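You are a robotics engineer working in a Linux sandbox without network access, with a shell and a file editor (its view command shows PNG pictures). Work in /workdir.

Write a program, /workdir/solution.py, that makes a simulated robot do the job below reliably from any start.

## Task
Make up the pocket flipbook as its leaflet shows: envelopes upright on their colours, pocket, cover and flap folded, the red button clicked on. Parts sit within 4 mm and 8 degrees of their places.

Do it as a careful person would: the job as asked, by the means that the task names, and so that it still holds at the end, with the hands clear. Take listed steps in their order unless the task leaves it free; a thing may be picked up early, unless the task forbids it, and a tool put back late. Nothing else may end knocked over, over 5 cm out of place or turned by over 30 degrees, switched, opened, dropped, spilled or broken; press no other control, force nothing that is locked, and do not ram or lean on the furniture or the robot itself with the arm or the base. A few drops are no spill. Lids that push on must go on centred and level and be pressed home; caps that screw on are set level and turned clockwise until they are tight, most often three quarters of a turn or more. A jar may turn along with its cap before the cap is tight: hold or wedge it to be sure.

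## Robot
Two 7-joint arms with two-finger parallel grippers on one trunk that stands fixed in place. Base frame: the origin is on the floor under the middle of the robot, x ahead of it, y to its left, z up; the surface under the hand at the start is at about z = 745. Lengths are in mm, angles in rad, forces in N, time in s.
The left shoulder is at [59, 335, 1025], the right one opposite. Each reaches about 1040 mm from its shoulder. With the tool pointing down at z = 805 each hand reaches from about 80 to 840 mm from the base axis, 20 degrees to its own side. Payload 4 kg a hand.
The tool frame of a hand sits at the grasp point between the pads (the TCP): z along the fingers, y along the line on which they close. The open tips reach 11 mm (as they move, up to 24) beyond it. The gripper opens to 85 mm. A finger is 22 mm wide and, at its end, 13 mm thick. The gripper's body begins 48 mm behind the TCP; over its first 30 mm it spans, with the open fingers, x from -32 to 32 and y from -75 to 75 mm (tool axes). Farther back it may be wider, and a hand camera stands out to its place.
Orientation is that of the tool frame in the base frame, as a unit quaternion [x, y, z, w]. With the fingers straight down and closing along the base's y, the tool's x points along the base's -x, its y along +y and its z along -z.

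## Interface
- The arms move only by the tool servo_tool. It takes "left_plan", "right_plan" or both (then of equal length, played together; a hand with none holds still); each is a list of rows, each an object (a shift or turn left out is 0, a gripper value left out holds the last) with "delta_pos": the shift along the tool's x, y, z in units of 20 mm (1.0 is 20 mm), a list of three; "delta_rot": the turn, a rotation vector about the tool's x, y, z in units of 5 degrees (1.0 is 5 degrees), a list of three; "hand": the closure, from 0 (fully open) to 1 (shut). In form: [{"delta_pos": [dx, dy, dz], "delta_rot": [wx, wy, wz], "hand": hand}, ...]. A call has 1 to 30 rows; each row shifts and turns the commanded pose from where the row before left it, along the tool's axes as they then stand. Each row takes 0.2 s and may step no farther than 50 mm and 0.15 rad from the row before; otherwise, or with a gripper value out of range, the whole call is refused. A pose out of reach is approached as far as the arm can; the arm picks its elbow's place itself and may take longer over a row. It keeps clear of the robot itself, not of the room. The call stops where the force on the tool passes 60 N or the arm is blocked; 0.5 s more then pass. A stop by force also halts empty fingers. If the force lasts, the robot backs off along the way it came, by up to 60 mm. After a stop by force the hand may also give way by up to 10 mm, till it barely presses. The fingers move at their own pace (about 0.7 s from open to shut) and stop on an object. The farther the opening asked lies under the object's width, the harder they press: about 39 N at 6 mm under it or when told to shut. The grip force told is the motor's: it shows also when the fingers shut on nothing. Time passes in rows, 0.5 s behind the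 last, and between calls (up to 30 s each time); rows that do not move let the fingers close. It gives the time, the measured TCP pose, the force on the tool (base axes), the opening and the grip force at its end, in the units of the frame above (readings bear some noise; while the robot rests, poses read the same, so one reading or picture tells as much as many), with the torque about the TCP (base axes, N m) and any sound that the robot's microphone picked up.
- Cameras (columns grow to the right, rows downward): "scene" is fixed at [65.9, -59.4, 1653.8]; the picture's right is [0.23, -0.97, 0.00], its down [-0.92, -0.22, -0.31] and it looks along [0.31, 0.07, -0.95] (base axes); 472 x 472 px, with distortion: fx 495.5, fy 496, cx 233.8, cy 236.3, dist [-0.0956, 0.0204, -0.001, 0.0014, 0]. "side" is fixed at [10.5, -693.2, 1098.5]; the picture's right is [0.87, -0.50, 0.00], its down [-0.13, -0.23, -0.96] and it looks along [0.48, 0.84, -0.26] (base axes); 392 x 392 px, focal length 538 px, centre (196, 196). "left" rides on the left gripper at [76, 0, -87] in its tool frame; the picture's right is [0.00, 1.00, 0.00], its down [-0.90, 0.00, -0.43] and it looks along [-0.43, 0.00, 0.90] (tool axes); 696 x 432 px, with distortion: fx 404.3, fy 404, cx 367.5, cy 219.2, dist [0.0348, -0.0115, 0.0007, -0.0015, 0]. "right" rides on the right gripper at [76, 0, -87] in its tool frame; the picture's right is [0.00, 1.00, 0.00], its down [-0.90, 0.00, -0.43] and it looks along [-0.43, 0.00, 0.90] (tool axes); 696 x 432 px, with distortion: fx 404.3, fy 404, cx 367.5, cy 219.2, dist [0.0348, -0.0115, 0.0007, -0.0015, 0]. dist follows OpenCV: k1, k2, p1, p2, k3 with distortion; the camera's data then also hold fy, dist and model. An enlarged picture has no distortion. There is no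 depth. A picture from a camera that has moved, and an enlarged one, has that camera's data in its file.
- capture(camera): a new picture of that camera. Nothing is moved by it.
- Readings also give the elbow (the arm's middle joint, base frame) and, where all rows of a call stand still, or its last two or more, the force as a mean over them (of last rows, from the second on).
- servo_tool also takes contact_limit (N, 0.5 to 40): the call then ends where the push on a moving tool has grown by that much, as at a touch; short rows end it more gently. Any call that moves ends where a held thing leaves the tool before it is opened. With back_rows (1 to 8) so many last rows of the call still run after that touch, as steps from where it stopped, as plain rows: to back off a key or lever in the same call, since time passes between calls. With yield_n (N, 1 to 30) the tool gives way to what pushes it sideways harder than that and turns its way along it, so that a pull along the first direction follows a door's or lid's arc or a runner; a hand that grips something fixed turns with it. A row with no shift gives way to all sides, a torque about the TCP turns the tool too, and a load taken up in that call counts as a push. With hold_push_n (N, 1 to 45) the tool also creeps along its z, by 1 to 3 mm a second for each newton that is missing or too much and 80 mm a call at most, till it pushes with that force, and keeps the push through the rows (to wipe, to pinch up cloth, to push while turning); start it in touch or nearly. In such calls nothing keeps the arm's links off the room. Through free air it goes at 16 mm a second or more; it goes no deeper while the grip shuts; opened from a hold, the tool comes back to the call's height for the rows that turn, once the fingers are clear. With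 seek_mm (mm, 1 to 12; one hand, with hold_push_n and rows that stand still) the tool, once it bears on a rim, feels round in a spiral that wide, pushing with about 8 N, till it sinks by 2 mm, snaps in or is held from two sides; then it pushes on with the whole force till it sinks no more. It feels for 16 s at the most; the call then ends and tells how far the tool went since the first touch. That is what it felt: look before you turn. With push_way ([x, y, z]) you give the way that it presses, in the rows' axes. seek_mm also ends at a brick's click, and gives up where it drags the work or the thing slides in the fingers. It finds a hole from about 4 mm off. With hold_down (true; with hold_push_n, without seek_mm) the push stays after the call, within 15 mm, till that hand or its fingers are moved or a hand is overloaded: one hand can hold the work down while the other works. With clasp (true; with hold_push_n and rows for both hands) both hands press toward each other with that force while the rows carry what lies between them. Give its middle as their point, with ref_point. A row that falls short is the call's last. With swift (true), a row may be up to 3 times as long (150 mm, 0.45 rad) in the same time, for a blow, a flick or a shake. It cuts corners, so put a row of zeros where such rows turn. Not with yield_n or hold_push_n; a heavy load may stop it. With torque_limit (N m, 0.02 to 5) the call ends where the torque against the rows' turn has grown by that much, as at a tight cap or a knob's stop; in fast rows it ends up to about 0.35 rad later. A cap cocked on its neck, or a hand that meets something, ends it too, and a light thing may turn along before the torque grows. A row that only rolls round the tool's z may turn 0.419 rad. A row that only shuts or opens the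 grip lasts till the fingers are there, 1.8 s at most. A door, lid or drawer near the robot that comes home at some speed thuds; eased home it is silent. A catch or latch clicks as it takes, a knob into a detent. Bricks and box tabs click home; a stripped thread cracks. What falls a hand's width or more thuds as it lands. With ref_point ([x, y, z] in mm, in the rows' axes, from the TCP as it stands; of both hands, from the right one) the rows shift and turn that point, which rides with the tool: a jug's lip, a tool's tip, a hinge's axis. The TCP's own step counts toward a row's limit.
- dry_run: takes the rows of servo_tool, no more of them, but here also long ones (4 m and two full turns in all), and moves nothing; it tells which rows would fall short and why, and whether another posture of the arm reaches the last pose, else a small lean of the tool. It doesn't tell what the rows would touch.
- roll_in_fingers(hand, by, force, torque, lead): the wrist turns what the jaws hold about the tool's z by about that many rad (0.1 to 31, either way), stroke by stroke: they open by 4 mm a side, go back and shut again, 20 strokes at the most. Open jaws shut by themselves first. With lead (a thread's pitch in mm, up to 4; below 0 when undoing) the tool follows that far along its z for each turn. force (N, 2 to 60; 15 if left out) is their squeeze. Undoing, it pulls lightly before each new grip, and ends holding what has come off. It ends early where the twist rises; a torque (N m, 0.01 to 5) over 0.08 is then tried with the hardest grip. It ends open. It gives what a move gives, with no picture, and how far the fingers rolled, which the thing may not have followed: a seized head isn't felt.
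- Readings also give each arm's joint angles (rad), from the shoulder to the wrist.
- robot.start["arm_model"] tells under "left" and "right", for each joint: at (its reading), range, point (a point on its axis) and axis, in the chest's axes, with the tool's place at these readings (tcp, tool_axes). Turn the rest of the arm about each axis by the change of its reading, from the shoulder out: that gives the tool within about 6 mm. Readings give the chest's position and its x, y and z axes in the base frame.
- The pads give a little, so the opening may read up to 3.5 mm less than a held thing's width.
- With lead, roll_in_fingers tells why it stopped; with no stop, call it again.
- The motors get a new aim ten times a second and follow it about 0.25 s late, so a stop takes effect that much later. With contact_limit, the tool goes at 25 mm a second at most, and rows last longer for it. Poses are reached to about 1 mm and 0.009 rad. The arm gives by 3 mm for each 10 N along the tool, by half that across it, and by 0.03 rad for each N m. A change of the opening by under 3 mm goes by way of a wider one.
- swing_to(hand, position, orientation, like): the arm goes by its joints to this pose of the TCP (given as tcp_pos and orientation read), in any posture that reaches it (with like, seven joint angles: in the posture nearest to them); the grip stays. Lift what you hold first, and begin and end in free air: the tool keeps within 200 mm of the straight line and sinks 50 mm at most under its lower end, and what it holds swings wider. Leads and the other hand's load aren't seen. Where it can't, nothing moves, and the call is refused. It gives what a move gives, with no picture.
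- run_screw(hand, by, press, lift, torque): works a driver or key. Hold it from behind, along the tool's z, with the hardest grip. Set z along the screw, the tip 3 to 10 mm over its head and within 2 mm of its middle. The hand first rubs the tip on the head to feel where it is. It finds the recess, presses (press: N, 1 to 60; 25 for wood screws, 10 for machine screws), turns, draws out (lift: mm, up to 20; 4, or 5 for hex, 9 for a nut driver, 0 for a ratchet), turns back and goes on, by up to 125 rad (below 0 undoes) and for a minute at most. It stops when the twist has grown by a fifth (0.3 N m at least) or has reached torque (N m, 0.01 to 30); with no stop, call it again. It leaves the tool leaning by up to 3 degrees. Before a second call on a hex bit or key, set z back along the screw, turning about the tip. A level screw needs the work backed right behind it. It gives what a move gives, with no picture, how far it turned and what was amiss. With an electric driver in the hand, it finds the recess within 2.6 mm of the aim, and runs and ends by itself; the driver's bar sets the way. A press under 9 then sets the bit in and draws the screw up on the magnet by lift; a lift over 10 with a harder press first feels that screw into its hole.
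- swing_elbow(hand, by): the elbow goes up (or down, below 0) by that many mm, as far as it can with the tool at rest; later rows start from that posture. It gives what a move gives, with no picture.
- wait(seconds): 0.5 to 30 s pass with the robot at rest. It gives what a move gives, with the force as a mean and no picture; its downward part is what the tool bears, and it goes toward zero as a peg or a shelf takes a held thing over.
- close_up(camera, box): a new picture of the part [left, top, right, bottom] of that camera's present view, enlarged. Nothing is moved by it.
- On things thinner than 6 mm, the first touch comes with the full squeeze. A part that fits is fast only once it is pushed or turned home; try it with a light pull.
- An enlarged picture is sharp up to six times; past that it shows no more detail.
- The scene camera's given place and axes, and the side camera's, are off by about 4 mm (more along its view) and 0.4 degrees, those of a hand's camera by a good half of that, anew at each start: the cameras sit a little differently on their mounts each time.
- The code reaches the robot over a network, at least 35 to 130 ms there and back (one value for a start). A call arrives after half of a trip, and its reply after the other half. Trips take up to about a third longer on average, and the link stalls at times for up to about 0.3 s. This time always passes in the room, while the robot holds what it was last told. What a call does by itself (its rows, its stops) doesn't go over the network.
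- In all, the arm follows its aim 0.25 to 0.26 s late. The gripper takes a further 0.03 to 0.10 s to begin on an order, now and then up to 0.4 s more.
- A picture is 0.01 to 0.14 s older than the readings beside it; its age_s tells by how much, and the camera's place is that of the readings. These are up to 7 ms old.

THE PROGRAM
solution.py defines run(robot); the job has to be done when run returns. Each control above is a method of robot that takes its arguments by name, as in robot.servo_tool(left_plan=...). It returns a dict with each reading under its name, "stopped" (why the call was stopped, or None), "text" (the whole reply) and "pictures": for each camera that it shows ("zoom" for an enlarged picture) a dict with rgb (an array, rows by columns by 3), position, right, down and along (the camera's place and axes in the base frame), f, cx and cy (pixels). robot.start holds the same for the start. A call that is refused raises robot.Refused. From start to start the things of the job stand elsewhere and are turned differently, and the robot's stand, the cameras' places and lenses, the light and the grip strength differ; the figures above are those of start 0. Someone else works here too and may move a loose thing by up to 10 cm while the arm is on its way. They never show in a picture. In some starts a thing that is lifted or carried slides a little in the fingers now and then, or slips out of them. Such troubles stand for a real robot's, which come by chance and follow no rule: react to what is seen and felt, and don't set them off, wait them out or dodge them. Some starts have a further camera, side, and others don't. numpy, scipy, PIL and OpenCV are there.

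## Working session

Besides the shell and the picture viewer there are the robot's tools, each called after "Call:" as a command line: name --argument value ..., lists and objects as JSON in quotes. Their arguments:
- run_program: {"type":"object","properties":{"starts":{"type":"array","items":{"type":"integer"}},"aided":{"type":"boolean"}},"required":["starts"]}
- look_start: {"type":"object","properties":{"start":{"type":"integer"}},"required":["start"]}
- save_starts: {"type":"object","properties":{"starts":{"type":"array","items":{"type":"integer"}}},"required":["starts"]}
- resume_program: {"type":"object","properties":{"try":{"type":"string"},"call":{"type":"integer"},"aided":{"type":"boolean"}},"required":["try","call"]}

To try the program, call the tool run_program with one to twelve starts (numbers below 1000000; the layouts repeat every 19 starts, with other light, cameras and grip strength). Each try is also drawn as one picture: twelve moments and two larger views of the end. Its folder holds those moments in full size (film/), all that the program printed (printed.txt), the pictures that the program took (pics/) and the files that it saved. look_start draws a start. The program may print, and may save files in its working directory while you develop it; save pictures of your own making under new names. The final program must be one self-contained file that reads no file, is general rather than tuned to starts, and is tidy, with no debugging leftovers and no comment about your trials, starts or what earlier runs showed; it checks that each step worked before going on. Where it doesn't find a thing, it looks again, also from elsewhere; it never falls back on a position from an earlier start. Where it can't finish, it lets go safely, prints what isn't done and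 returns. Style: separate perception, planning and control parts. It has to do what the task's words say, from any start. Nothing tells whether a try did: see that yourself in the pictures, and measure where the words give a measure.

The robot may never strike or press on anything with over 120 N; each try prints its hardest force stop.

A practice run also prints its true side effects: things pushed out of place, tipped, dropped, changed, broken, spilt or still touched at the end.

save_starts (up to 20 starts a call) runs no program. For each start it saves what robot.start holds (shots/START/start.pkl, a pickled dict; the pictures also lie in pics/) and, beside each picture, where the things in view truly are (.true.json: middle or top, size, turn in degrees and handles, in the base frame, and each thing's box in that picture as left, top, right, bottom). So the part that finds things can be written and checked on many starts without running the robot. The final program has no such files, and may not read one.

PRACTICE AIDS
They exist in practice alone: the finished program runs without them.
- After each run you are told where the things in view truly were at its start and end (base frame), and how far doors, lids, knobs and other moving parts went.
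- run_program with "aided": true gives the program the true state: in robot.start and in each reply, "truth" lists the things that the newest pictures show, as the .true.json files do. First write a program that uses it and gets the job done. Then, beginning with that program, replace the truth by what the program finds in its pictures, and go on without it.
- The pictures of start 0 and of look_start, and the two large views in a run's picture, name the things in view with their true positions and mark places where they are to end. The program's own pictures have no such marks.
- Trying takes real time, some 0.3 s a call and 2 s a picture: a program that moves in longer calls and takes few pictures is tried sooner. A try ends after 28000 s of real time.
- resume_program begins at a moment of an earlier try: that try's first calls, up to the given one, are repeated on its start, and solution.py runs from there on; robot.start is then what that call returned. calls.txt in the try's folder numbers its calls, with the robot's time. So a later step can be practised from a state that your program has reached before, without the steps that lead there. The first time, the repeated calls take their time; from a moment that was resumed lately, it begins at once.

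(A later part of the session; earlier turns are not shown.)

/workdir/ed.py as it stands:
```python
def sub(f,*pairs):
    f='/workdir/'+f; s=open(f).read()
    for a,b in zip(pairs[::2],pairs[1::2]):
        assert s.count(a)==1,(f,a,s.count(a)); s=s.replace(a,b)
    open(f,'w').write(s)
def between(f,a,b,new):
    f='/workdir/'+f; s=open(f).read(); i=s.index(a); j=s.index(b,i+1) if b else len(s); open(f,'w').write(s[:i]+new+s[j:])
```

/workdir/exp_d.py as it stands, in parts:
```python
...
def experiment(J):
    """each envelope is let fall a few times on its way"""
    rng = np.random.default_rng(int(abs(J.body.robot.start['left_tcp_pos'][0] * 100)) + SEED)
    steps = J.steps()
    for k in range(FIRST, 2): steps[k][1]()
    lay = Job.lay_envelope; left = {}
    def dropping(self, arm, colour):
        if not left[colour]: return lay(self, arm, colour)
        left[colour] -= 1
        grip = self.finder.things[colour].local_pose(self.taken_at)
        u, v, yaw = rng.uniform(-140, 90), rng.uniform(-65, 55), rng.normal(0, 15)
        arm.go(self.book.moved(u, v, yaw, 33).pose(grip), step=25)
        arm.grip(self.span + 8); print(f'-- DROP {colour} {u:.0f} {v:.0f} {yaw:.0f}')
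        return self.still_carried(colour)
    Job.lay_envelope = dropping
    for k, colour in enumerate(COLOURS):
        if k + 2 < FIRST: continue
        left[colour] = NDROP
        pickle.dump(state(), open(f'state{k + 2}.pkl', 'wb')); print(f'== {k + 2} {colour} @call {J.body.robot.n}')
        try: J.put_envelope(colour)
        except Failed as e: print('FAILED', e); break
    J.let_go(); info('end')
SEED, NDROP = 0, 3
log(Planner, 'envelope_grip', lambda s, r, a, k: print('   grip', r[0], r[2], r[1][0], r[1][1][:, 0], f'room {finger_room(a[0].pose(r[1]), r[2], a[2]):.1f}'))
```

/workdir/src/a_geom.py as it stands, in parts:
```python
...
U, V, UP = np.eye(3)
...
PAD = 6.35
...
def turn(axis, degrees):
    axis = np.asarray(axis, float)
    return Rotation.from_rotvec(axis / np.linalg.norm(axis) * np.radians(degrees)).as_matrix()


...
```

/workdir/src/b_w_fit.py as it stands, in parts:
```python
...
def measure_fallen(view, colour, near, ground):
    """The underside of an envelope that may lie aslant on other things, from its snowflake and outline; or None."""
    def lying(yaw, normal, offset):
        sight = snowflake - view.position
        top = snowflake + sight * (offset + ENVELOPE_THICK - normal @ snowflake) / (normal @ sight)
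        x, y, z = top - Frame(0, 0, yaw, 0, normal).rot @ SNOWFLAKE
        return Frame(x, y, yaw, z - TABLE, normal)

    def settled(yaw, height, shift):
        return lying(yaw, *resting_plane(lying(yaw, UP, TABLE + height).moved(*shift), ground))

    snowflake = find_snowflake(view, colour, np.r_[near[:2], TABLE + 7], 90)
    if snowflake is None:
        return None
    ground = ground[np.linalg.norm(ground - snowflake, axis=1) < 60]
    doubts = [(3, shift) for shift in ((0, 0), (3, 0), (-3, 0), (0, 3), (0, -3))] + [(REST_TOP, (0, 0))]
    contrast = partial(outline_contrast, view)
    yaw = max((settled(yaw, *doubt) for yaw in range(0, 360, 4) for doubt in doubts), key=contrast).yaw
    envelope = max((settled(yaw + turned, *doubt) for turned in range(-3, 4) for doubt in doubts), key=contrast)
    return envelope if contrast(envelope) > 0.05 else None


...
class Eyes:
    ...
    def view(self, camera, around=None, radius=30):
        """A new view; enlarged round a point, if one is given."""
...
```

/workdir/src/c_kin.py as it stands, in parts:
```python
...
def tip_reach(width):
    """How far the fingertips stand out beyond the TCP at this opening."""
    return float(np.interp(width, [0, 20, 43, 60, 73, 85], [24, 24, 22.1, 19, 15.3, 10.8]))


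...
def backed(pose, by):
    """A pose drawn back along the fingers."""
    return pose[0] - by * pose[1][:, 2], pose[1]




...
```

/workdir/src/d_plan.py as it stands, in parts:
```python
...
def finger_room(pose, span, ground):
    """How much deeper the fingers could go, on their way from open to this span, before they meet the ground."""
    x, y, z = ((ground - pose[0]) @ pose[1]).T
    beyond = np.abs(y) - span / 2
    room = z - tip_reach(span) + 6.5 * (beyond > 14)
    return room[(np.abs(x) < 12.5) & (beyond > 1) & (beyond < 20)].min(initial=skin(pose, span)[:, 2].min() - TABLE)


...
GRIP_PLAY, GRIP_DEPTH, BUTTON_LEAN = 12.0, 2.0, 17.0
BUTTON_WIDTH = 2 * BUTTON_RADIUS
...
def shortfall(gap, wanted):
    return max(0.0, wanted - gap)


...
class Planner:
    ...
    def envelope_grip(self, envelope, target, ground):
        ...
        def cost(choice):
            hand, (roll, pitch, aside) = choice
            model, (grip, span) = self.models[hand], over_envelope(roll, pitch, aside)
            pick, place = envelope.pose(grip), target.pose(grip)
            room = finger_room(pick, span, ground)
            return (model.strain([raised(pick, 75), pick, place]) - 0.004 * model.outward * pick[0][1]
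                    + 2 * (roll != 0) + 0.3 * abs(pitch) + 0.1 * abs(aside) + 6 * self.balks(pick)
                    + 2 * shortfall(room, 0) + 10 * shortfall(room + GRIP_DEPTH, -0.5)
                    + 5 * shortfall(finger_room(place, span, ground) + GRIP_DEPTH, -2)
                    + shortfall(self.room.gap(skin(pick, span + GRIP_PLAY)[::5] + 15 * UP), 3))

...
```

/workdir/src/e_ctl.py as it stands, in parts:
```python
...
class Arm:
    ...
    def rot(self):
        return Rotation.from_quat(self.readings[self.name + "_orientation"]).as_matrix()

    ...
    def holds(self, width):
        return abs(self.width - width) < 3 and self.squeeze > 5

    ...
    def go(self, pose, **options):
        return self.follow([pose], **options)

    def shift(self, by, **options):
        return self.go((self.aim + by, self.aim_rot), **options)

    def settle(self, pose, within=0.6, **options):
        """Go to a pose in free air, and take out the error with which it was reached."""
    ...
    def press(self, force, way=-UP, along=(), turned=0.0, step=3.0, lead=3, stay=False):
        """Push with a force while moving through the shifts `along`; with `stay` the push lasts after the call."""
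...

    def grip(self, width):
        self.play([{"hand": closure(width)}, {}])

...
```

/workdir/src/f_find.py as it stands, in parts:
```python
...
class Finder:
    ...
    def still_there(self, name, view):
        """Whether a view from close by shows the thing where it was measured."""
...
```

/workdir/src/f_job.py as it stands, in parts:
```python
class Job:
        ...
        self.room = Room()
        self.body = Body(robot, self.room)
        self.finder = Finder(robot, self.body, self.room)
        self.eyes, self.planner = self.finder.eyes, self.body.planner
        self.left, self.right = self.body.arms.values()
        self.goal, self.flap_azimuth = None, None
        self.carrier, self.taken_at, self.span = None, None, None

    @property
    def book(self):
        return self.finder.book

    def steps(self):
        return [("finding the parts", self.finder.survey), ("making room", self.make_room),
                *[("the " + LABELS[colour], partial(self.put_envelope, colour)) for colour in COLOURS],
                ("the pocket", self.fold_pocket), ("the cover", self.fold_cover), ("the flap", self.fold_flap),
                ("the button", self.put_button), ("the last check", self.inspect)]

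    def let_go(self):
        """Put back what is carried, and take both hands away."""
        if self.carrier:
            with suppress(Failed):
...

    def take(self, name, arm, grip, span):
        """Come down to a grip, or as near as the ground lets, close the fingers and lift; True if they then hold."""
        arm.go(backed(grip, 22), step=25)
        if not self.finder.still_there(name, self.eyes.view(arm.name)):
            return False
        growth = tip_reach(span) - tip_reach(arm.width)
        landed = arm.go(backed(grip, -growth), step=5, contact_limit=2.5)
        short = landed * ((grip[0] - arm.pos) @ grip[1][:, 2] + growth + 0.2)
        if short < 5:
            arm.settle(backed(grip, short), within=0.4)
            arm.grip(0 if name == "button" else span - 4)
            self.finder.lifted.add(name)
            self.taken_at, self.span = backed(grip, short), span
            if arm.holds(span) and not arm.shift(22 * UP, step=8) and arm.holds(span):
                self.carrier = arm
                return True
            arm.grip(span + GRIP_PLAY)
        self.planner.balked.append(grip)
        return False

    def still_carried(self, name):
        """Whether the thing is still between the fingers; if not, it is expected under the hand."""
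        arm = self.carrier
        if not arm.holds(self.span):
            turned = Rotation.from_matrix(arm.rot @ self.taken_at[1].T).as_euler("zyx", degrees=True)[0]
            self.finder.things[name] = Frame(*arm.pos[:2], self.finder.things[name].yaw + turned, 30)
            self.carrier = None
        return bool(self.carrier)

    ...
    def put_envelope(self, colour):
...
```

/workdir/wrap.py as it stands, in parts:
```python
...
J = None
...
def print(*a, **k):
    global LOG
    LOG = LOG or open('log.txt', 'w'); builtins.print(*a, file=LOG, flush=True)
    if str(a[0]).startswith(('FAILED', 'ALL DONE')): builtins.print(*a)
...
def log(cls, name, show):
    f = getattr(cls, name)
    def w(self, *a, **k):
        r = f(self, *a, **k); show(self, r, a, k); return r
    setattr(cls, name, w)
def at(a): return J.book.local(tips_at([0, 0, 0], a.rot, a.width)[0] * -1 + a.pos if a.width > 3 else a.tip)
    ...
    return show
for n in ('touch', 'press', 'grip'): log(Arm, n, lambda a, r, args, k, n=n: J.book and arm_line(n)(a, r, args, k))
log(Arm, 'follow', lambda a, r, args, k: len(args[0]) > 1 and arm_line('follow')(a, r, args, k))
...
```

```bash
cd /workdir; for s in 63 55 67; do echo "#### $s"; sed -n '/== 2/,$p' runs/060_start$s/log.txt | grep -v 'book True\|travel<\|snowflake \[' | sed 's/<put_envelope//; s/stopped in row.*left the tool.*/LEFT/' | cut -c1-130; done
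```

```text
#### 63
== 2 red @call 65
   grip left 44.0 [ 0.  -0.  19.9] [ 1. -0.  0.] room -2.0
 68 see red True (434.7,288.7,-92.7,h13) err [-1.3  0.2] -0.3 z12 t0
 76 take l grip  [-194.8   58.3   10.8] F [ 0.  0. -0.] w44.2/14
 79 dropping l grip  [ 23.1 -35.5  31.9] F [-0.  1.  1.] w52.3/0
-- DROP red 22 -36 -9
   grip left 44.0 [ 0.  -0.  19.9] [ 1. -0.  0.] room 9.3
 83 see red True (430.0,51.1,-75.0,h2,t1) err [-1.6  1.4] -1.0 z2 t0
   grip left 62.0 [ -0.  -11.   16.4] [-0. -1.  0.] room -4.6
 86 see red True (429.7,52.2,-76.0,h2,t1) err [-0.4  1.4] 0.0 z2 t0
 91 take l grip  [ 19.  -46.4   3.7] F [-0. -1.  5.] w56.9/2
 92 take l grip  [ 18.9 -46.3   8.4] F [-0.  0. -1.] w73.4/0
 92 TAKE FAILED red 1 [ 18.9 -46.3   8.4] [ 0.   0.4 -0.6]
   grip left 62.0 [-0.  -2.2 16.8] [-0.  -1.  -0.1] room -5.5
 95 see red True (429.4,52.1,-77.0,h2,t2) err [0.4 1.5] 1.0 z2 t0
  >> 103 servo_tool LEFT
 103 take l grip  [ 20.9 -36.7   4.7] F [-0.  1.  3.] w57.7/0
 104 take l grip  [ 20.7 -37.1   7.8] F [ 1. -1. -1.] w73.5/0
 104 TAKE FAILED red 2 [ 20.7 -37.1   7.8] [-0.5 -1.  -0.7]
   grip left 44.0 [11.  -0.  19.9] [ 1. -0.  0.] room -4.0
 108 see red True (430.1,51.6,-75.0,h2,t2) err [-1.1  1.3] -1.0 z2 t0
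 116 take l grip  [ 32.  -35.6   3.9] F [-1.  2.  4.] w40.3/3
 117 take l grip  [ 31.7 -35.6   6.6] F [ 0.  0. -1.] w55.5/0
 117 TAKE FAILED red 3 [ 31.7 -35.6   6.6] [ 0.4 -0.2 -0.8]
   grip left 62.0 [ -0.  -11.   16.4] [0. 1. 0.] room -4.2
 121 see red True (427.9,53.3,-77.0,h1) err [ 0.3 -0. ] 0.0 z2 t0
 129 take l grip  [ 17.1 -47.3   1.9] F [-0. -1. -0.] w62.0/15
 132 dropping l grip  [-9.4 25.4 34.8] F [-0. -0.  0.] w70.7/0
-- DROP red -5 35 -23
   grip left 44.0 [ 0.  -0.  19.9] [ 1. -0.  0.] room 26.8
 136 see red True (485.1,101.4,-91.0,h5,t6) err [-1.8  0.9] -1.0 z2 t0
   grip left 44.0 [11.  -0.  19.9] [ 1. -0.  0.] room -0.1
 138 see red True (485.6,101.9,-90.0,h1) err [-1.1  0.4] -2.0 z2 t0
 146 take l grip  [ 6.  30.5  3.9] F [-1. -3.  6.] w40.3/1
 147 take l grip  [ 6.  30.5  6.6] F [0. 0. 0.] w55.6/0
 147 TAKE FAILED red 4 [ 6.  30.5  6.6] [0.4 0.  0.1]
   grip left 44.0 [ 0.  -0.  19.9] [ 1. -0.  0.] room -2.0
 150 see red True (483.0,103.6,-87.0,h5,t6) err [-2.5  1.2] -1.0 z2 t0
 155 take l grip  [-4.9 34.9  3.7] F [1. 1. 4.] w39.8/1
 156 take l grip  [-5.4 34.1  5.3] F [ 0. -1. -0.] w55.4/0
 156 TAKE FAILED red 5 [-5.4 34.1  5.3] [-0.4 -0.6 -0.3]
   grip left 44.0 [-0.   0.  19.9] [-1.  0.  0.] room -0.6
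 159 see red True (480.1,106.4,-88.0,h1) err [ 0.4 -0.1] 0.0 z2 t0
   grip left 44.0 [-0.   0.  19.9] [-1.  0.  0.] room -2.0
 161 see red True (479.3,106.7,-87.0,h1) err [0.7 0.7] -1.0 z2 t0
 169 take l grip  [-8.5 35.   1.2] F [ 1. -1.  1.] w43.9/15
 172 dropping l grip  [-29.3 -61.9  34.4] F [-0.  0. -2.] w52.2/0
-- DROP red -28 -63 -25
FAILED the red envelope did not come to lie on its colour
   # end  [-23.9 -97.8] -6.4 0
#### 55
== 2 red @call 48
   grip left 44.0 [ 0.  -0.  19.9] [ 1. -0.  0.] room -2.0
 51 see red True (439.8,177.6,-69.8,h13) err [ 0.7 -0. ] -0.2 z12 t0
 59 take l grip  [-189.7  -44.2   11.1] F [-1.  0.  1.] w44.1/18
 62 dropping l grip  [ 62.  -44.6  31.1] F [ 0. -0. -0.] w52.3/0
-- DROP red 62 -45 -1
   grip right 44.0 [ 0.  -0.  19.9] [ 1. -0.  0.] room 18.6
 67 see red True (377.1,-68.1,-109.0,h9,t14) err [-1.   0.6] -1.0 z8 t13
   grip right 44.0 [ 0.  -0.  19.9] [ 1. -0.  0.] room -0.8
 69 see red True (377.2,-67.7,-108.0,h9,t14) err [-0.6  0.6] -2.0 z8 t13
 77 take r grip  [ 64.3 -44.3   7.6] F [0. 0. 1.] w44.3/17
 80 dropping r grip  [-99.   25.1  31. ] F [-1. -0.  0.] w52.4/0
-- DROP red -98 26 -7
   grip left 44.0 [ 0.  -0.  19.9] [ 1. -0.  0.] room 16.9
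 85 see red True (484.9,75.3,-113.0,h5,t4) err [1.  0.6] 0.0 z4 t4
   grip left 44.0 [ 0.  -0.  19.9] [ 1. -0.  0.] room -2.0
 87 see red True (485.0,75.3,-113.0,h5,t4) err [1.1 0.5] 0.0 z4 t4
 95 take l grip  [-98.2  26.6   4.4] F [-1.  0.  4.] w40.3/0
 96 take l grip  [-98.3  25.6   5.1] F [-1. -1.  0.] w56.3/0
 96 TAKE FAILED red 1 [-98.3  25.6   5.1] [-0.4  0.7  0.5]
   grip left 44.0 [-0.   0.  19.9] [-1.  0.  0.] room -2.0
 99 see red True (486.1,74.4,-114.0,h2,t1) err [0.4 0. ] 1.0 z2 t2
 107 take l grip  [-98.7  25.8   3.7] F [-1.  1.  3.] w40.5/0
 108 take l grip  [-98.9  24.9   4.2] F [0. 0. 0.] w55.5/0
 108 TAKE FAILED red 2 [-98.9  24.9   4.2] [ 0.4 -0.3  0.3]
   grip left 62.0 [-0.  -0.  16.4] [-0. -1.  0.] room -2.0
 112 see red True (478.6,80.3,-110.0,h2,t1) err [ 1.4 -0.1] 0.0 z2 t2
   grip left 62.0 [-0.  -0.  16.4] [-0. -1.  0.] room -2.0
 114 see red True (478.6,80.1,-110.0,h2,t1) err [ 1.2 -0.2] 0.0 z2 t2
 122 take l grip  [-99.   25.4   3.9] F [-1. -0.  4.] w57.7/1
 123 take l grip  [-98.9  25.3   8.4] F [ 0.  0. -0.] w73.5/0
 123 TAKE FAILED red 3 [-98.9  25.3   8.4] [ 0.4 -0.1 -0.3]
   grip left 62.0 [ -0.  -11.   16.4] [-0. -1.  0.] room -2.0
 126 see red True (479.3,81.0,-111.0,h2,t1) err [1.  0.1] 1.0 z2 t2
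 134 take l grip  [-99.5  14.5   3.2] F [ 1. -0.  3.] w57.7/1
 135 take l grip  [-100.5   13.9    5.3] F [-0.  1.  1.] w73.8/0
 135 TAKE FAILED red 4 [-100.5   13.9    5.3] [1.1 0.2 0.6]
   grip left 62.0 [ 0.  11.  16.4] [-0. -1.  0.] room -2.0
 138 see red True (480.6,84.1,-111.0,h2,t1) err [ 1.2 -0.2] 1.0 z2 t2
 146 take l grip  [-96.1  35.6   3.1] F [ 1. -1.  2.] w57.9/1
 147 take l grip  [-96.5  35.5   5.7] F [0. 0. 0.] w74.0/0
 147 TAKE FAILED red 5 [-96.5  35.5   5.7] [ 0.  -0.1  0.5]
   grip left 62.0 [ 0.   0.  16.4] [0. 1. 0.] room -2.0
 150 see red True (480.1,84.5,-110.0,h2,t2) err [0.2 1. ] 0.0 z2 t2
 156 take l grip  [-98.1  25.8   2.8] F [ 1. -0.  2.] w58.1/1
 157 take l grip  [-98.3  25.7   5.5] F [ 1. -0. -1.] w74.0/0
 157 TAKE FAILED red 6 [-98.3  25.7   5.5] [-0.2 -0.7 -0.6]
FAILED the red envelope did not come to lie on its colour
   # end  [-0.9  2.8] 0.3 0
#### 67
== 2 red @call 45
   grip left 44.0 [ 0.  -0.  19.9] [ 1. -0.  0.] room -2.0
 48 see red True (526.9,234.8,-103.5,h13) err [-0.2  0. ] 0.5 z12 t0
 54 take l grip  [-139.6  164.5   11.2] F [-0. -0. -1.] w44.0/15
 57 dropping l grip  [ 88.6 -59.8  31.7] F [-0.  0. -1.] w52.6/0
-- DROP red 89 -59 10
   grip right 44.0 [ 0.  -0.  19.9] [ 1. -0.  0.] room 13.4
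 62 see red True (407.7,-63.7,-57.0,h13,t18) err [-1.7  0.4] -1.0 z12 t18
   grip right 44.0 [ 0.  -0.  19.9] [ 1. -0.  0.] room -0.4
 64 see red True (407.5,-63.2,-58.0,h12,t19) err [-1.   0.4] 0.0 z12 t18
 69 take r grip  [ 90.  -59.4  10.8] F [ 0. -1. -0.] w44.1/15
 72 dropping r grip  [-51.6 -64.9  32.8] F [-1.  0. -0.] w52.4/0
-- DROP red -51 -63 -6
   grip left 44.0 [ 0.  -0.  19.9] [ 1. -0.  0.] room 26.0
 77 see red True (348.7,66.9,-74.0,h5,t1) err [-0.2 -0.6] 0.0 z4 t1
   grip left 44.0 [ 0.  -0.  19.9] [ 1. -0.  0.] room 0.4
 79 see red True (348.5,66.7,-74.0,h5,t1) err [-0.4 -0.5] 0.0 z4 t1
 87 take l grip  [-52.7 -64.7   3. ] F [2. 0. 0.] w44.6/18
 90 dropping l grip  [-42.5  46.1  31.4] F [ 0. -0.  1.] w52.2/0
-- DROP red -42 47 -4
   grip left 44.0 [ 0.  -0.  19.9] [ 1. -0.  0.] room 26.4
 94 see red True (455.4,100.2,-67.0,h2,t1) err [-0.9 -0.1] -1.0 z2 t1
   grip left 44.0 [ 0.  -0.  19.9] [ 1. -0.  0.] room -1.7
 96 see red True (454.8,100.4,-68.0,h2,t1) err [-0.5  0.4] 0.0 z2 t1
 101 take l grip  [-42.8  45.9   2. ] F [-0. -1.  0.] w44.3/18
 105 lay_envelope<dropping l follow False [-94.5  30.7  14.5] F [-0. -1. -0.] w44.3/18
 111 lay_envelope<dropping l touch True [-93.5  30.2   1.6] F [ 1. -0.  0.] w44.3/18
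 112 release<lay_envelope l grip  [-93.6  30.1   2.9] F [-0. -0. -0.] w51.4/0
 offset 0.5
 115 press_envelope l grip  [-95.4  31.2  46.9] F [-1.  0.  0.] w0.0/24
 117 press_envelope l touch True [-93.5  30.1   4.1] F [-0.  0.  1.] w0.0/22
 118 press_envelope l press  [-93.6  30.2   3.7] F [-1. -1.  9.] w0.0/21
== 3 cream @call 119
   grip left 62.0 [-0.  -0.  16.4] [-0. -1.  0.] room 11.0
 122 see cream True (443.4,255.2,-103.6,h13) err [ 0.3 -0.3] 0.6 z12 t0
 128 take l grip  [-189.5   95.4   11.3] F [-0.  1. -1.] w62.2/16
 131 dropping l grip  [ 28.  -21.6  32.1] F [-1.  0.  0.] w70.6/0
-- DROP cream 28 -22 -12
   grip left 62.0 [-0.  -0.  16.4] [-0. -1.  0.] room 18.6
 135 see cream True (419.0,10.2,-80.0,h10,t27) err [ 0.8 -0.9] 0.0 z10 t24
   grip left 62.0 [ 0.  11.  16.4] [-0. -1.  0.] room -0.4
 137 see cream False (419.0,10.2,-80.0,h10,t27) err [ 0.8 -0.9] 0.0 z10 t24
 140 see cream True (418.3,9.6,-80.0,h10,t26) err [ 0.3 -0.2] 0.0 z10 t24
   grip left 62.0 [ 0.  11.  16.4] [-0. -1.  0.] room -1.2
 143 see cream True (417.5,9.9,-80.0,h11,t23) err [ 0.8 -0.1] 0.0 z10 t24
 151 take l grip  [ 28.9 -12.5  13.6] F [-0. -0. -0.] w62.0/18
 154 dropping l grip  [-65.3  58.3  34.3] F [ 0. -0. -0.] w70.6/0
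-- DROP cream -68 48 -18
   grip left 62.0 [-0.  -0.  16.4] [-0. -1.  0.] room 16.0
 158 see cream True (445.6,125.9,-87.0,h6) err [0.9 0.3] 2.0 z4 t2
   grip left 62.0 [ 0.   2.2 16.8] [-0.  -1.   0.1] room -0.7
 160 see cream True (445.6,125.9,-87.0,h6) err [0.9 0.4] 2.0 z4 t2
 168 take l grip  [-69.4  47.7   5. ] F [ 1. -1.  0.] w62.4/17
 171 dropping l grip  [37.3  3.  33.1] F [0. 0. 0.] w70.0/0
-- DROP cream 39 3 -3
   grip left 62.0 [-0.  -0.  16.4] [-0. -1.  0.] room 15.1
 175 see cream True (445.0,11.2,-68.0,h14,t17) err [ 0.5 -0.5] 0.0 z14 t16
   grip left 44.0 [ 0.  -0.  19.9] [ 1. -0.  0.] room 7.9
 178 see cream True (445.4,10.2,-68.0,h15,t15) err [-0.3 -0.5] 0.0 z14 t16
 186 take l grip  [35.7  3.2 12.7] F [ 0.  1. -1.] w43.8/15
 190 lay_envelope<dropping l follow False [ -0.2 -30.1  13.1] F [0. 0. 1.] w43.8/15
 194 lay_envelope<dropping l touch True [ -1.4 -31.    1.4] F [ 0. -0.  0.] w43.8/16
 195 release<lay_envelope l grip  [ -1.3 -30.8   2.8] F [ 1.  1. -1.] w51.4/0
 offset 2.1
 198 press_envelope l grip  [ -0.4 -30.8  46.8] F [ 0.  1. -0.] w0.0/26
 200 press_envelope l touch True [  0.2 -31.    3.9] F [1. 0. 1.] w0.0/22
 201 press_envelope l press  [  0.5 -30.9   3.5] F [-3.  0. 10.] w0.0/22
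== 4 blue @call 202
   grip right 62.0 [-0.  -0.  16.4] [-0. -1.  0.] room 11.0
 206 see blue True (494.5,-117.8,-86.3,h13) err [-0.8  0.5] 0.3 z12 t0
 214 take r grip  [174.6  -0.7  11.1] F [-0. -1. -0.] w62.1/15
 217 dropping r grip  [-68.6 -13.6  33.4] F [0. 0. 0.] w70.3/0
-- DROP blue -68 -13 36
   grip left 62.0 [-0.  -0.  16.4] [-0. -1.  0.] room 25.5
 222 see blue True (389.4,100.4,-33.0,h5,t4) err [0.2 0.9] 2.0 z4 t2
   grip left 44.0 [ 0.  -0.  19.9] [ 1. -0.  0.] room -2.0
 225 see blue True (390.8,100.8,-32.0,h5,t4) err [-0.7 -0.2] 1.0 z4 t2
 233 take l grip  [-67.4 -13.    4.7] F [-1. -1.  4.] w39.8/1
 234 take l grip  [-67.5 -13.3   5.8] F [0. 1. 0.] w56.0/0
 234 TAKE FAILED blue 1 [-67.5 -13.3   5.8] [0.7 0.1 0.1]
   grip left 44.0 [-0.   0.  19.9] [-1.  0.  0.] room -2.0
 237 see blue True (393.5,107.8,-32.0,h4,t3) err [ 0.9 -0.4] 1.0 z4 t3
   grip left 62.0 [-0.  -0.  16.4] [-0. -1.  0.] room -2.1
 240 see blue True (393.8,107.0,-32.0,h4,t3) err [0.2 0.1] 1.0 z4 t3
 248 take l grip  [-71.1  -8.    3.4] F [ 0.  0. -0.] w61.8/18
 251 dropping l grip  [  1.3 -35.9  34.1] F [-0.  0. -1.] w70.0/0
-- DROP blue 1 -37 -1
   grip left 62.0 [-0.  -0.  16.4] [-0. -1.  0.] room 23.8
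 255 see blue True (396.4,28.0,-70.0,h4) err [-0.1 -0.3] 0.0 z4 t0
   grip left 62.0 [-0.  -0.  16.4] [-0. -1.  0.] room -2.0
 257 see blue True (396.3,27.9,-70.0,h4) err [-0.2 -0.3] 0.0 z4 t0
 265 take l grip  [  3.2 -36.2   3.3] F [ 0. -1.  4.] w61.9/18
 268 dropping l grip  [-112.  -59.   33.] F [ 0. -0. -0.] w70.3/0
-- DROP blue -111 -60 15
   grip left 62.0 [-0.  -0.  16.4] [-0. -1.  0.] room 25.8
 272 see blue True (331.6,124.7,-55.0,h3,t2) err [-0.6 -0.3] 1.0 z4 t2
   grip left 62.0 [-0.  -0.  16.4] [-0. -1.  0.] room -2.0
 274 see blue True (331.1,125.3,-54.0,h3,t2) err [ 0.1 -0.2] 0.0 z4 t2
 281 take l grip  [-115.7  -58.1    2.7] F [-0.  0.  3.] w58.4/0
 282 take l grip  [-115.5  -58.6    6.1] F [0. 0. 0.] w73.3/0
 282 TAKE FAILED blue 2 [-115.5  -58.6    6.1] [0.1 0.  0.2]
   grip left 62.0 [ 0.  11.  16.4] [-0. -1.  0.] room -2.0
 285 see blue True (330.8,125.8,-54.0,h1,t0) err [-0.   0.3] 0.0 z2 t0
 293 take l grip  [-118.7  -46.3    1.8] F [ 1. -1. -1.] w62.1/18
  >> 295 servo_tool LEFT
   grip left 62.0 [-0.  -0.  16.4] [-0. -1.  0.] room 26.8
 299 see blue True (333.1,120.6,-56.0,h2,t1) err [ 0.5 -0.4] 0.0 z2 t1
   grip left 62.0 [ 0.  11.  16.4] [-0. -1.  0.] room -2.0
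 301 see blue True (332.6,120.6,-56.0,h2,t1) err [ 0.6 -0. ] 0.0 z2 t1
 306 take l grip  [-112.4  -46.7    3.5] F [-1.  0.  5.] w58.0/2
 307 take l grip  [-112.4  -46.6    8.2] F [-1.  0.  0.] w73.5/0
 307 TAKE FAILED blue 3 [-112.4  -46.6    8.2] [0.1 0.9 0.3]
   grip left 62.0 [ -0.  -11.   16.4] [-0. -1.  0.] room -2.0
 310 see blue True (333.0,120.6,-57.0,h1,t0) err [ 0.5 -0.3] 1.0 z2 t1
 317 take l grip  [-107.9  -68.6    2.5] F [-1. -1.  4.] w58.8/4
 318 take l grip  [-107.7  -68.5    6.4] F [ 1. -0. -0.] w74.1/0
 318 TAKE FAILED blue 4 [-107.7  -68.5    6.4] [ 0.  -0.6 -0.4]
FAILED the blue envelope did not come to lie on its colour
   # end  [2.6 0.9] 0.2 0
```

```bash
cd /workdir; cat > e1.py <<'EOF'
from ed import *
sub('src/d_plan.py','5 * shortfall(finger_room(place, span, ground) + GRIP_DEPTH, -2)','5 * shortfall(finger_room(place, span, ground), -10)')
sub('src/b_w_fit.py','contrast(envelope) > 0.05','contrast(envelope) > 0.12')
sub('src/e_ctl.py','''    def grip(self, width):''','''    def level(self):
        """Bear on the ground with open fingers, and rock the hand about the one that carries till both do."""
        self.press(4, self.aim_rot[:, 2], lead=5)
        torque = self.torque @ self.rot[:, 0]
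        if abs(torque) > 0.06:
            pivot = self.aim + self.aim_rot @ [0, -np.sign(torque) * (self.width + PAD) / 2, tip_reach(self.width)]
            spin = turn(self.aim_rot[:, 0], 6 * np.sign(torque))
            self.go((pivot + spin @ (self.aim - pivot), spin @ self.aim_rot), turn_step=0.004, torque_limit=abs(torque))
            self.press(4, self.aim_rot[:, 2], lead=4)

    def grip(self, width):''','''    @property
    def width(self):''','''    @property
    def torque(self):
        return np.array(self.readings[self.name + "_moment"], float)

    @property
    def width(self):''')
between('src/f_job.py','    def take(','    def still_carried','''    def take(self, name, arm, grip, span):
        """Come down to a grip, close the fingers and lift; True if they then hold the thing."""
        arm.go(backed(grip, 22), step=25)
        if not self.finder.still_there(name, self.eyes.view(arm.name)):
            return False
        if self.come_down(arm, grip, span):
            arm.grip(0 if name == "button" else span - 4)
            self.finder.lifted.add(name)
            if arm.holds(span) and not arm.shift(22 * UP, step=8) and arm.holds(span):
                self.carrier, self.taken_at, self.span = arm, grip, span
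                return True
            arm.grip(span + GRIP_PLAY)
        self.planner.balked.append(grip)
        return False

    def come_down(self, arm, grip, span):
        """Go to a grip or, if the ground is just in the way, to where the fingers will skim it as they close."""
        growth = tip_reach(span) - tip_reach(arm.width)
        if arm.go(backed(grip, -growth), step=5, contact_limit=2.5):
            if (grip[0] - arm.pos) @ grip[1][:, 2] + growth > 7 or span == BUTTON_WIDTH:
                return False
            arm.level()
            grip = backed((arm.pos, arm.aim_rot), growth - 0.4)
        arm.settle(grip, within=0.4)
        return True

''')
sub('wrap.py',"for n in ('touch', 'press', 'grip'):","log(Arm, 'level', lambda a, r, args, k: print('   level', np.round(a.torque @ a.rot, 2).tolist(), np.degrees(a.rot[2, :2]), at(a)))\nfor n in ('touch', 'press', 'grip'):")
sub('exp_d.py','''        try: J.put_envelope(colour)
        except Failed as e: print('FAILED', e); break''','''        try:
            try: J.put_envelope(colour)
            except Failed as e: print('AGAIN', e); J.put_envelope(colour)
        except Failed as e: print('FAILED', e); break''')
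EOF
python e1.py; python build.py dev exp=exp_d.py; cat > ld.sh <<'EOF'
for d in runs/$1*; do echo "#### $d drops $(grep -c DROP $d/log.txt) fails $(grep -c 'TAKE FAILED' $d/log.txt) left $(grep -c 'left the tool; the commanded pose is now the measured one \[' $d/log.txt) notseen $(grep -c 'see .* False' $d/log.txt)"
sed -n '/== 2/,$p' $d/log.txt | awk '/DROP/{d=$0} / see /{s=$0} /grip (left|right)/{g=$0} /level \[/{l=$0} /take<.* grip/{if(!t)t=$0} /TAKE FAILED|LEFT|left the tool/{print d; print g; print s; if(l)print l; print t; d=""} /see .* False|AGAIN|^FAILED|NOT still/{print} /offset/{if($2>2.5)print} / see /{t="";l=""}' | sed 's/<put_envelope//' | grep -v '^$' | cut -c1-120; done
EOF
```

```text
(no output)
```

Call:
run_program --starts '[55,63]' --aided true

```text
start 55: the program ran to its end; ended at 873 s after 486 calls; force stops 0; side effects: folio blue on the floor; picture: runs/061_start55/film.png
truly, at the start (base frame, mm): scored flipbook middle [437.0, -16.0, 755.0], turned -104.0 degrees; hook-backed envelope middle [440.0, 177.0, 759.0], turned -70.0 degrees; hook-backed envelope middle [452.0, -202.0, 759.0], turned -75.0 degrees; hook-backed envelope middle [535.0, -180.0, 759.0], turned -75.0 degrees; hook-backed envelope middle [360.0, 147.0, 759.0], turned -70.0 degrees; closure button middle [317.0, -11.0, 751.0], turned 150.0 degrees; snowy roof middle [472.0, 298.0, 775.0], turned -90.0 degrees; window wall middle [569.0, 330.0, 780.0], turned -90.0 degrees; tall fir half middle [631.0, 310.0, 797.0], turned -90.0 degrees; envelope rest middle [400.0, 162.0, 751.0], turned 20.0 degrees; scored flipbook cover middle [459.0, 75.0, 751.0], turned to 6.9 degrees (shut 90.0, open 0.0); envelope rest middle [493.0, -191.0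, 751.0], turned 15.0 degrees; scored flipbook closure flap middle [420.0, -84.0, 752.0], turned to 22.0 degrees (shut 90.0, open 0.0); scored flipbook wing middle [425.0, -63.0, 746.0], turned to -0.0 degrees (shut 90.0, open 0.0); pocket flipbook leaflet middle [710.0, 7.0, 878.0], turned -88.0 degrees; gable wall middle [631.0, 394.0, 806.0], turned -90.0 degrees
truly, at the end (base frame, mm): scored flipbook middle [346.0, -78.0, 755.0], turned -108.0 degrees; hook-backed envelope middle [404.0, -2.0, 751.0], turned -109.0 degrees; hook-backed envelope middle [452.0, -202.0, 759.0], turned -75.0 degrees; hook-backed envelope middle [255.0, -151.0, 1.0], turned -79.0 degrees; hook-backed envelope middle [320.0, -70.0, 748.0], turned -109.0 degrees; closure button middle [541.0, 46.0, 751.0], turned 151.0 degrees; village base middle [400.0, 530.0, 754.0], turned -90.0 degrees; battery tea light middle [370.0, 305.0, 763.0], turned -90.0 degrees; snowy roof middle [472.0, 298.0, 775.0], turned -90.0 degrees; door wall middle [569.0, 498.0, 796.0], turned -90.0 degrees; short fir half middle [569.0, 414.0, 785.0], turned -90.0 degrees; window wall middle [569.0, 330.0, 780.0], turned -90.0 degrees; window wall middle [569.0, 582.0, 790.0], turned -90.0 degrees; gable wall middle [631.0, 394.0, 806.0], turned -90.0 degrees; window wall middle [631.0, 478.0, 790.0], turned -90.0 degrees; envelope rest middle [400.0, 162.0, 751.0], turned 20.0 degrees
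truly, parts that move: scored flipbook cover turns from 90 (shut) to 0 (open) degrees: 6.9 at the start, 0.9 to 6.9 on the way, 4.4 at the end; scored flipbook closure flap turns from 90 (shut) to 0 (open) degrees: 22 at the start, 17.5 to 22 on the way, 19.4 at the end; scored flipbook wing turns from 90 (shut) to 0 (open) degrees: -0 at the start, -1.9 to 0.5 on the way, 0.3 at the end; scored flipbook pocket turns from 90 (shut) to 0 (open) degrees: 20 at the start, 20 to 20 on the way, 20 at the end; scored flipbook spine turns from 90 (shut) to 0 (open) degrees: -0 at the start, -3.1 to 0.5 on the way, -0 at the end; scored flipbook gusset turns from 90 (shut) to 0 (open) degrees: -0 at the start, -0 to 0.1 on the way, 0.1 at the end
FAILED the blue envelope was not found

start 63: the program ran to its end; ended at 711 s after 447 calls; force stops 0; side effects: none; picture: runs/061_start63/film.png
truly, at the start (base frame, mm): scored flipbook middle [456.0, 78.0, 755.0], turned -67.0 degrees; hook-backed envelope middle [435.0, 290.0, 759.0], turned -93.0 degrees; hook-backed envelope middle [393.0, -70.0, 759.0], turned -85.0 degrees; hook-backed envelope middle [478.0, -63.0, 759.0], turned -85.0 degrees; hook-backed envelope middle [349.0, 294.0, 759.0], turned -93.0 degrees; closure button middle [369.0, -135.0, 751.0], turned 19.0 degrees; snowy roof middle [422.0, 398.0, 775.0], turned -90.0 degrees; envelope rest middle [392.0, 292.0, 751.0], turned -3.0 degrees; window wall middle [519.0, 430.0, 780.0], turned -90.0 degrees; envelope rest middle [435.0, -66.0, 751.0], turned 5.0 degrees; scored flipbook pocket middle [388.0, 37.0, 751.0], turned to 20.0 degrees (shut 90.0, open 0.0); tall fir half middle [581.0, 410.0, 797.0], turned -90.0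 degrees; scored flipbook cover middle [420.0, 164.0, 751.0], turned to 6.9 degrees (shut 90.0, open 0.0); scored flipbook gusset middle [399.0, 54.0, 746.0], turned to -0.0 degrees (shut 90.0, open 0.0); scored flipbook closure flap middle [483.0, 13.0, 752.0], turned to 22.0 degrees (shut 90.0, open 0.0); scored flipbook wing middle [475.0, 33.0, 746.0], turned to -0.0 degrees (shut 90.0, open 0.0)
truly, at the end (base frame, mm): scored flipbook middle [459.0, 86.0, 755.0], turned -66.0 degrees; hook-backed envelope middle [449.0, 182.0, 748.0], turned -67.0 degrees; hook-backed envelope middle [394.0, 160.0, 748.0], turned -67.0 degrees; hook-backed envelope middle [489.0, 98.0, 748.0], turned -67.0 degrees; hook-backed envelope middle [434.0, 75.0, 748.0], turned -67.0 degrees; closure button middle [501.0, 195.0, 751.0], turned 16.0 degrees; snowy roof middle [422.0, 398.0, 775.0], turned -90.0 degrees; battery tea light middle [320.0, 405.0, 763.0], turned -90.0 degrees; window wall middle [519.0, 430.0, 780.0], turned -90.0 degrees; envelope rest middle [392.0, 292.0, 751.0], turned -3.0 degrees; short fir half middle [519.0, 514.0, 785.0], turned -90.0 degrees; village base middle [350.0, 630.0, 754.0], turned -90.0 degrees; gable wall middle [581.0, 494.0, 806.0], turned -90.0 degrees; door wall middle [519.0, 598.0, 796.0], turned -90.0 degrees; tall fir half middle [581.0, 410.0, 797.0], turned -90.0 degrees; window wall middle [581.0, 578.0, 790.0], turned -90.0 degrees
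truly, parts that move: scored flipbook pocket turns from 90 (shut) to 0 (open) degrees: 20 at the start, 19.8 to 20 on the way, 19.8 at the end; scored flipbook cover turns from 90 (shut) to 0 (open) degrees: 6.9 at the start, 1.4 to 6.9 on the way, 3.2 at the end; scored flipbook gusset turns from 90 (shut) to 0 (open) degrees: -0 at the start, -0 to 0.9 on the way, 0.3 at the end; scored flipbook closure flap turns from 90 (shut) to 0 (open) degrees: 22 at the start, 1.7 to 22 on the way, 8.2 at the end; scored flipbook wing turns from 90 (shut) to 0 (open) degrees: -0 at the start, -1.9 to 0.5 on the way, -0.5 at the end; scored flipbook spine turns from 90 (shut) to 0 (open) degrees: -0 at the start, -3.2 to 0.5 on the way, -3 at the end
```

```bash
cd /workdir; sh ld.sh 061; grep -h -A1 'level \[' runs/061_*/log.txt | grep -v '^--' | sed 's/<put_envelope//' | paste - - | cut -c1-150 | head -30
```

```text
#### runs/061_start55 drops 7 fails 12 left 2 notseen 4
-- DROP red -98 26 -7
   grip left 62.0 [-0.  -0.  16.4] [-0. -1.  0.] room -2.0
 85 see red True (485.5,74.3,-110.0,h4,t4) err [0.1 0.5] 0.0 z4 t4
   level [-0.15, 0.0, -0.04] [ 0.1 -0.9] [-99.6  26.1   1.1]
 96 take l grip  [-100.1   27.2    2.7] F [-2.  0.  5.] w57.2/4
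   grip left 62.0 [ -0.  -11.   16.4] [-0. -1.  0.] room -2.0
 100 see red True (485.7,71.7,-110.0,h2,t1) err [0.5 0.6] 0.0 z2 t2
   level [-0.11, -0.03, -0.05] [ 0.  -1.1] [-100.    14.3    0.8]
 110 take l grip  [-100.2   15.6    2.4] F [-2.  0.  7.] w57.0/5
   grip left 62.0 [ 0.  11.  16.4] [-0. -1.  0.] room -2.0
 114 see red True (486.6,70.1,-110.0,h2,t1) err [0.8 0.8] 0.0 z2 t1
   level [-0.13, 0.07, -0.05] [-0.2 -1.1] [-94.2  39.6   0.8]
 123 take l grip  [-93.4  40.5   3.1] F [ 1. -0.  6.] w56.8/2
 offset 3.6
-- DROP red -11 -35 -8
   grip right 62.0 [-0.  -0.  16.4] [-0. -1.  0.] room -2.2
 170 see red True (410.6,-3.2,-108.0,h2,t2) err [-1.6  1. ] 1.0 z2 t2
   level [-0.06, 0.01, 0.02] [-0.1 -0.3] [-94.6  34.4   1.3]
 181 take r grip  [-95.8  34.8   2.8] F [-1.  0.  6.] w58.7/4
AGAIN the red envelope did not come to lie on its colour
   grip right 62.0 [ -0.  -11.   16.4] [-0. -1.  0.] room -2.1
 185 see red True (410.5,-3.9,-109.0,h2,t2) err [-1.1  0.1] 1.0 z2 t1
   level [-0.09, -0.01, -0.04] [ 0.2 -0.4] [-94.   24.3   1.4]
 195 take r grip  [-95.3  24.2   2.8] F [-1.  0.  5.] w58.7/3
   grip right 62.0 [ 0.  11.  16.4] [-0. -1.  0.] room -2.1
 199 see red True (411.0,-4.2,-112.0,h2,t1) err [-0.6  0.8] 4.0 z2 t1
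   level [-0.13, -0.0, -0.03] [ 0.  -0.4] [-92.5  46.8   1.5]
 210 take r grip  [-92.7  46.9   1.9] F [ 0.  0. -0.] w63.3/21
   grip right 62.0 [ 0.  11.  16.4] [-0. -1.  0.] room -2.1
 199 see red True (411.0,-4.2,-112.0,h2,t1) err [-0.6  0.8] 4.0 z2 t1
   level [-0.13, -0.0, -0.03] [ 0.  -0.4] [-92.5  46.8   1.5]
 210 take r grip  [-92.7  46.9   1.9] F [ 0.  0. -0.] w63.3/21
   grip right 44.0 [ 0.  -0.  19.9] [ 1. -0.  0.] room -2.0
 216 see red True (411.2,-6.0,-112.0,h2,t1) err [-1.2  0.4] 2.0 z2 t1
   level [0.07, 0.07, 0.02] [-0.8  1.2] [-89.9  34.5   0.8]
 227 take r grip  [-90.7  35.5   3.6] F [-1.  1.  4.] w43.2/1
-- DROP cream 81 38 -7
   grip right 44.0 [ 0.  -0.  19.9] [ 1. -0.  0.] room -0.5
 323 see cream True (357.2,-164.7,-115.0,h12,t18) err [-2. -0.] 0.0 z10 t15
 331 take r grip  [77.8 40.3  9.5] F [ 0. -0. -0.] w40.0/0
   grip right 44.0 [-11.    0.   19.9] [ 1. -0.  0.] room -1.2
 335 see cream True (358.5,-165.7,-116.0,h12,t18) err [-2.2 -0.3] 0.0 z8 t14
   grip right 44.0 [-11.    0.   19.9] [ 1. -0.  0.] room -1.2
 335 see cream True (358.5,-165.7,-116.0,h12,t18) err [-2.2 -0.3] 0.0 z8 t14
 343 take r grip  [67.8 42.4  6.7] F [-0.  0.  1.] w40.2/0
   grip right 44.0 [-11.    0.   19.9] [-1.  0.  0.] room -1.2
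 347 see cream True (361.1,-162.9,-117.0,h11,t16) err [1.6 0.8] 1.0 z8 t14
 355 take r grip  [64.1 44.2  5.5] F [-0. -1.  1.] w40.4/0
   grip right 44.0 [-0.   0.  19.9] [-1.  0.  0.] room -0.4
 359 see cream True (363.5,-165.0,-109.0,h11,t17) err [2.  0.2] 0.0 z10 t15
 367 take r grip  [75.9 46.2  9.4] F [-0.  0. -1.] w39.9/0
   grip right 44.0 [-11.    0.   19.9] [ 1. -0.  0.] room -1.0
 372 see cream True (364.2,-168.7,-108.0,h13,t27) err [-1.8  1.7] -3.0 z8 t23
   level [0.07, 0.01, 0.01] [ 0.1 20.8] [67.8 47.6 13.2]
 383 take r grip  [68.3 47.6 12.8] F [ 0.  0. -1.] w40.0/0
AGAIN the cream envelope did not come to lie on its colour
 offset 4.3
 offset 3.2
 450 see blue False (261.0,-127.5,-95.0,h30) err [-62.5  53.7] -14.0 z2 t0
 453 see blue False (261.0,-127.5,-95.0,h30) err [-62.5  53.7] -14.0 z2 t0
AGAIN the blue envelope was not found
 469 see blue False (261.0,-127.5,-95.0,h30) err [-62.5  53.7] -14.0 z2 t0
 472 see blue False (261.0,-127.5,-95.0,h30) err [-62.5  53.7] -14.0 z2 t0
FAILED the blue envelope was not found
#### runs/061_start63 drops 12 fails 3 left 4 notseen 0
   grip left 62.0 [-0.  -0.  16.4] [-0. -1.  0.] room 11.0
 59 see red True (434.9,289.2,-92.6,h13) err [-0.8  0. ] -0.4 z12 t0
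 67 take l grip  [-197.3   59.3   10.7] F [ 0.  1. -0.] w62.0/15
 offset 3.2
-- DROP cream -136 -19 -6
   grip left 62.0 [-0.  -0.  16.4] [-0. -1.  0.] room -2.1
 160 see cream True (385.8,205.7,-75.0,h1,t0) err [-0.2  0.2] -1.0 z2 t4
   level [-0.15, -0.02, -0.01] [ 0. -1.] [-136.1  -18.4    0.8]
 171 take l grip  [-134.1  -17.7    2.8] F [ 1. -1.  5.] w58.2/5
   grip left 62.0 [ 0.  11.  16.4] [-0. -1.  0.] room -2.0
 175 see cream True (385.7,206.7,-74.0,h0,t0) err [-0.5 -0.6] -1.0 z2 t4
   level [-0.14, 0.0, 0.02] [-0.1 -0.9] [-134.3   -6.6    0.8]
 186 take l grip  [-133.8   -5.9    2.2] F [-2.  0.  8.] w59.3/4
   grip left 62.0 [ -0.  -11.   16.4] [-0. -1.  0.] room -2.2
 190 see cream True (386.0,205.6,-74.0,h1,t1) err [-0.5 -0.8] -1.0 z2 t4
   level [0.01, 0.01, 0.01] [-0.1 -0.9] [-137.8  -29.3    0.7]
 199 take l grip  [-137.6  -29.3    1. ] F [-0.  1.  3.] w62.0/15
-- DROP cream 35 -51 -8
   grip left 62.0 [-0.  -0.  16.4] [-0. -1.  0.] room -2.0
 208 see cream True (394.4,164.1,-77.0,h2,t1) err [-0.8  0.7] 1.0 z2 t2
   level [-0.11, 0.02, -0.05] [ 0.2 -0.3] [-94.4 -25.3   1.6]
 219 take l grip  [-94.  -24.6   1.6] F [ 0. -1.  3.] w62.0/15
   grip left 62.0 [-0.  -0.  16.4] [-0. -1.  0.] room -2.0
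 208 see cream True (394.4,164.1,-77.0,h2,t1) err [-0.8  0.7] 1.0 z2 t2
   level [-0.11, 0.02, -0.05] [ 0.2 -0.3] [-94.4 -25.3   1.6]
 219 take l grip  [-94.  -24.6   1.6] F [ 0. -1.  3.] w62.0/15
   grip left 62.0 [ -0.  -11.   16.4] [-0. -1.  0.] room -2.0
 224 see cream True (394.4,160.2,-79.0,h2,t1) err [-0.7  0.8] 1.0 z2 t2
   level [-0.15, -0.02, -0.01] [-0.2 -0.2] [-93.3 -37.4   1.5]
 235 take l grip  [-92.5 -37.8   1.7] F [ 0. -1.  3.] w61.8/14
   level [-0.15, 0.0, -0.04] [ 0.1 -0.9] [-99.6  26.1   1.1]	 96 take l grip  [-100.1   27.2    2.7] F [-2.  0.  5.] w57.2/4
   level [-0.11, -0.03, -0.05] [ 0.  -1.1] [-100.    14.3    0.8]	 110 take l grip  [-100.2   15.6    2.4] F [-2.  0.  7.] w57.0/5
   level [-0.13, 0.07, -0.05] [-0.2 -1.1] [-94.2  39.6   0.8]	 123 take l grip  [-93.4  40.5   3.1] F [ 1. -0.  6.] w56.8/2
   level [0.01, 0.07, -0.04] [-1.5  0.1] [-96.   26.2   1.5]	 136 take l grip  [-96.4  26.2   1.9] F [-0. -1.  2.] w44.3/13
   level [0.03, -0.01, -0.02] [ 0.1 -0.1] [-97.8  27.4   1.1]	 156 take l grip  [-96.6  27.5   1.5] F [ 1. -0.  3.] w61.7/17
   level [-0.06, 0.01, 0.02] [-0.1 -0.3] [-94.6  34.4   1.3]	 181 take r grip  [-95.8  34.8   2.8] F [-1.  0.  6.] w58.7/4
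   level [-0.09, -0.01, -0.04] [ 0.2 -0.4] [-94.   24.3   1.4]	 195 take r grip  [-95.3  24.2   2.8] F [-1.  0.  5.] w58.7/3
   level [-0.13, -0.0, -0.03] [ 0.  -0.4] [-92.5  46.8   1.5]	 210 take r grip  [-92.7  46.9   1.9] F [ 0.  0. -0.] w63.3/21
   level [0.07, 0.07, 0.02] [-0.8  1.2] [-89.9  34.5   0.8]	 227 take r grip  [-90.7  35.5   3.6] F [-1.  1.  4.] w43.2/1
   level [-0.13, -0.08, 0.02] [ 0.7 -1.3] [-90.   34.8   1. ]	 242 take r grip  [-91.   34.7   1. ] F [ 1. -0.  3.] w43.9/17
   level [-0.1, 0.01, 0.02] [ 0.  -1.1] [-110.5  -48.4    0.8]	 291 take l grip  [-110.4  -48.5    1. ] F [-0.  0.  1.] w62.0/17
   level [0.07, 0.03, 0.01] [-0.6 -9. ] [-72.5 -64.9  -3.4]	 312 take l grip  [-72.1 -64.9  -2.4] F [ 1. -0.  3.] w44.0/14
   level [0.07, 0.01, 0.01] [ 0.1 20.8] [67.8 47.6 13.2]	 383 take r grip  [68.3 47.6 12.8] F [ 0.  0. -1.] w40.0/0
   level [0.0, 0.0, -0.06] [0. 0.] [ -3.3 -27.9   1.6]	 419 take r grip  [ -3.1 -27.9   1.5] F [ 0. -1.  0.] w61.9/17
   level [-0.16, -0.0, -0.06] [ 0.4 -1. ] [-111.8   22.1    0.9]	 87 take l grip  [-110.7   21.8    0.8] F [1. 1. 2.] w62.1/15
   level [0.08, 0.0, -0.0] [-0.2  0.1] [-1.3 34.1  1.6]	 107 take l grip  [-1.6 33.7  1.6] F [ 0. -1.  2.] w62.0/14
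   level [-0.15, -0.02, -0.01] [ 0. -1.] [-136.1  -18.4    0.8]	 171 take l grip  [-134.1  -17.7    2.8] F [ 1. -1.  5.] w58.2/5
   level [-0.14, 0.0, 0.02] [-0.1 -0.9] [-134.3   -6.6    0.8]	 186 take l grip  [-133.8   -5.9    2.2] F [-2.  0.  8.] w59.3/4
   level [0.01, 0.01, 0.01] [-0.1 -0.9] [-137.8  -29.3    0.7]	 199 take l grip  [-137.6  -29.3    1. ] F [-0.  1.  3.] w62.0/15
   level [-0.11, 0.02, -0.05] [ 0.2 -0.3] [-94.4 -25.3   1.6]	 219 take l grip  [-94.  -24.6   1.6] F [ 0. -1.  3.] w62.0/15
   level [-0.15, -0.02, -0.01] [-0.2 -0.2] [-93.3 -37.4   1.5]	 235 take l grip  [-92.5 -37.8   1.7] F [ 0. -1.  3.] w61.8/14
   level [-0.13, -0.03, -0.03] [ 0.1 -1. ] [-119.9  -45.     0.8]	 255 take l grip  [-119.   -45.6    0.9] F [-0. -1.  3.] w62.1/15
   level [-0.16, 0.04, 0.03] [-1.1 -1.5] [-70.5 -54.9   1. ]	 325 take l grip  [-70.7 -55.1   1.2] F [-0.  0.  0.] w43.8/14
   level [-0.06, -0.02, -0.01] [14.9 -1.3] [ 57.5 -33.    3.4]	 344 take l grip  [ 58.1 -32.5   3.7] F [0. 0. 2.] w44.0/15
   level [0.07, 0.0, -0.0] [-0.4  1.9] [ 17.4 -51.1   2.6]	 426 take l grip  [ 17.9 -51.3   2.9] F [ 1. -1.  2.] w62.1/15
```

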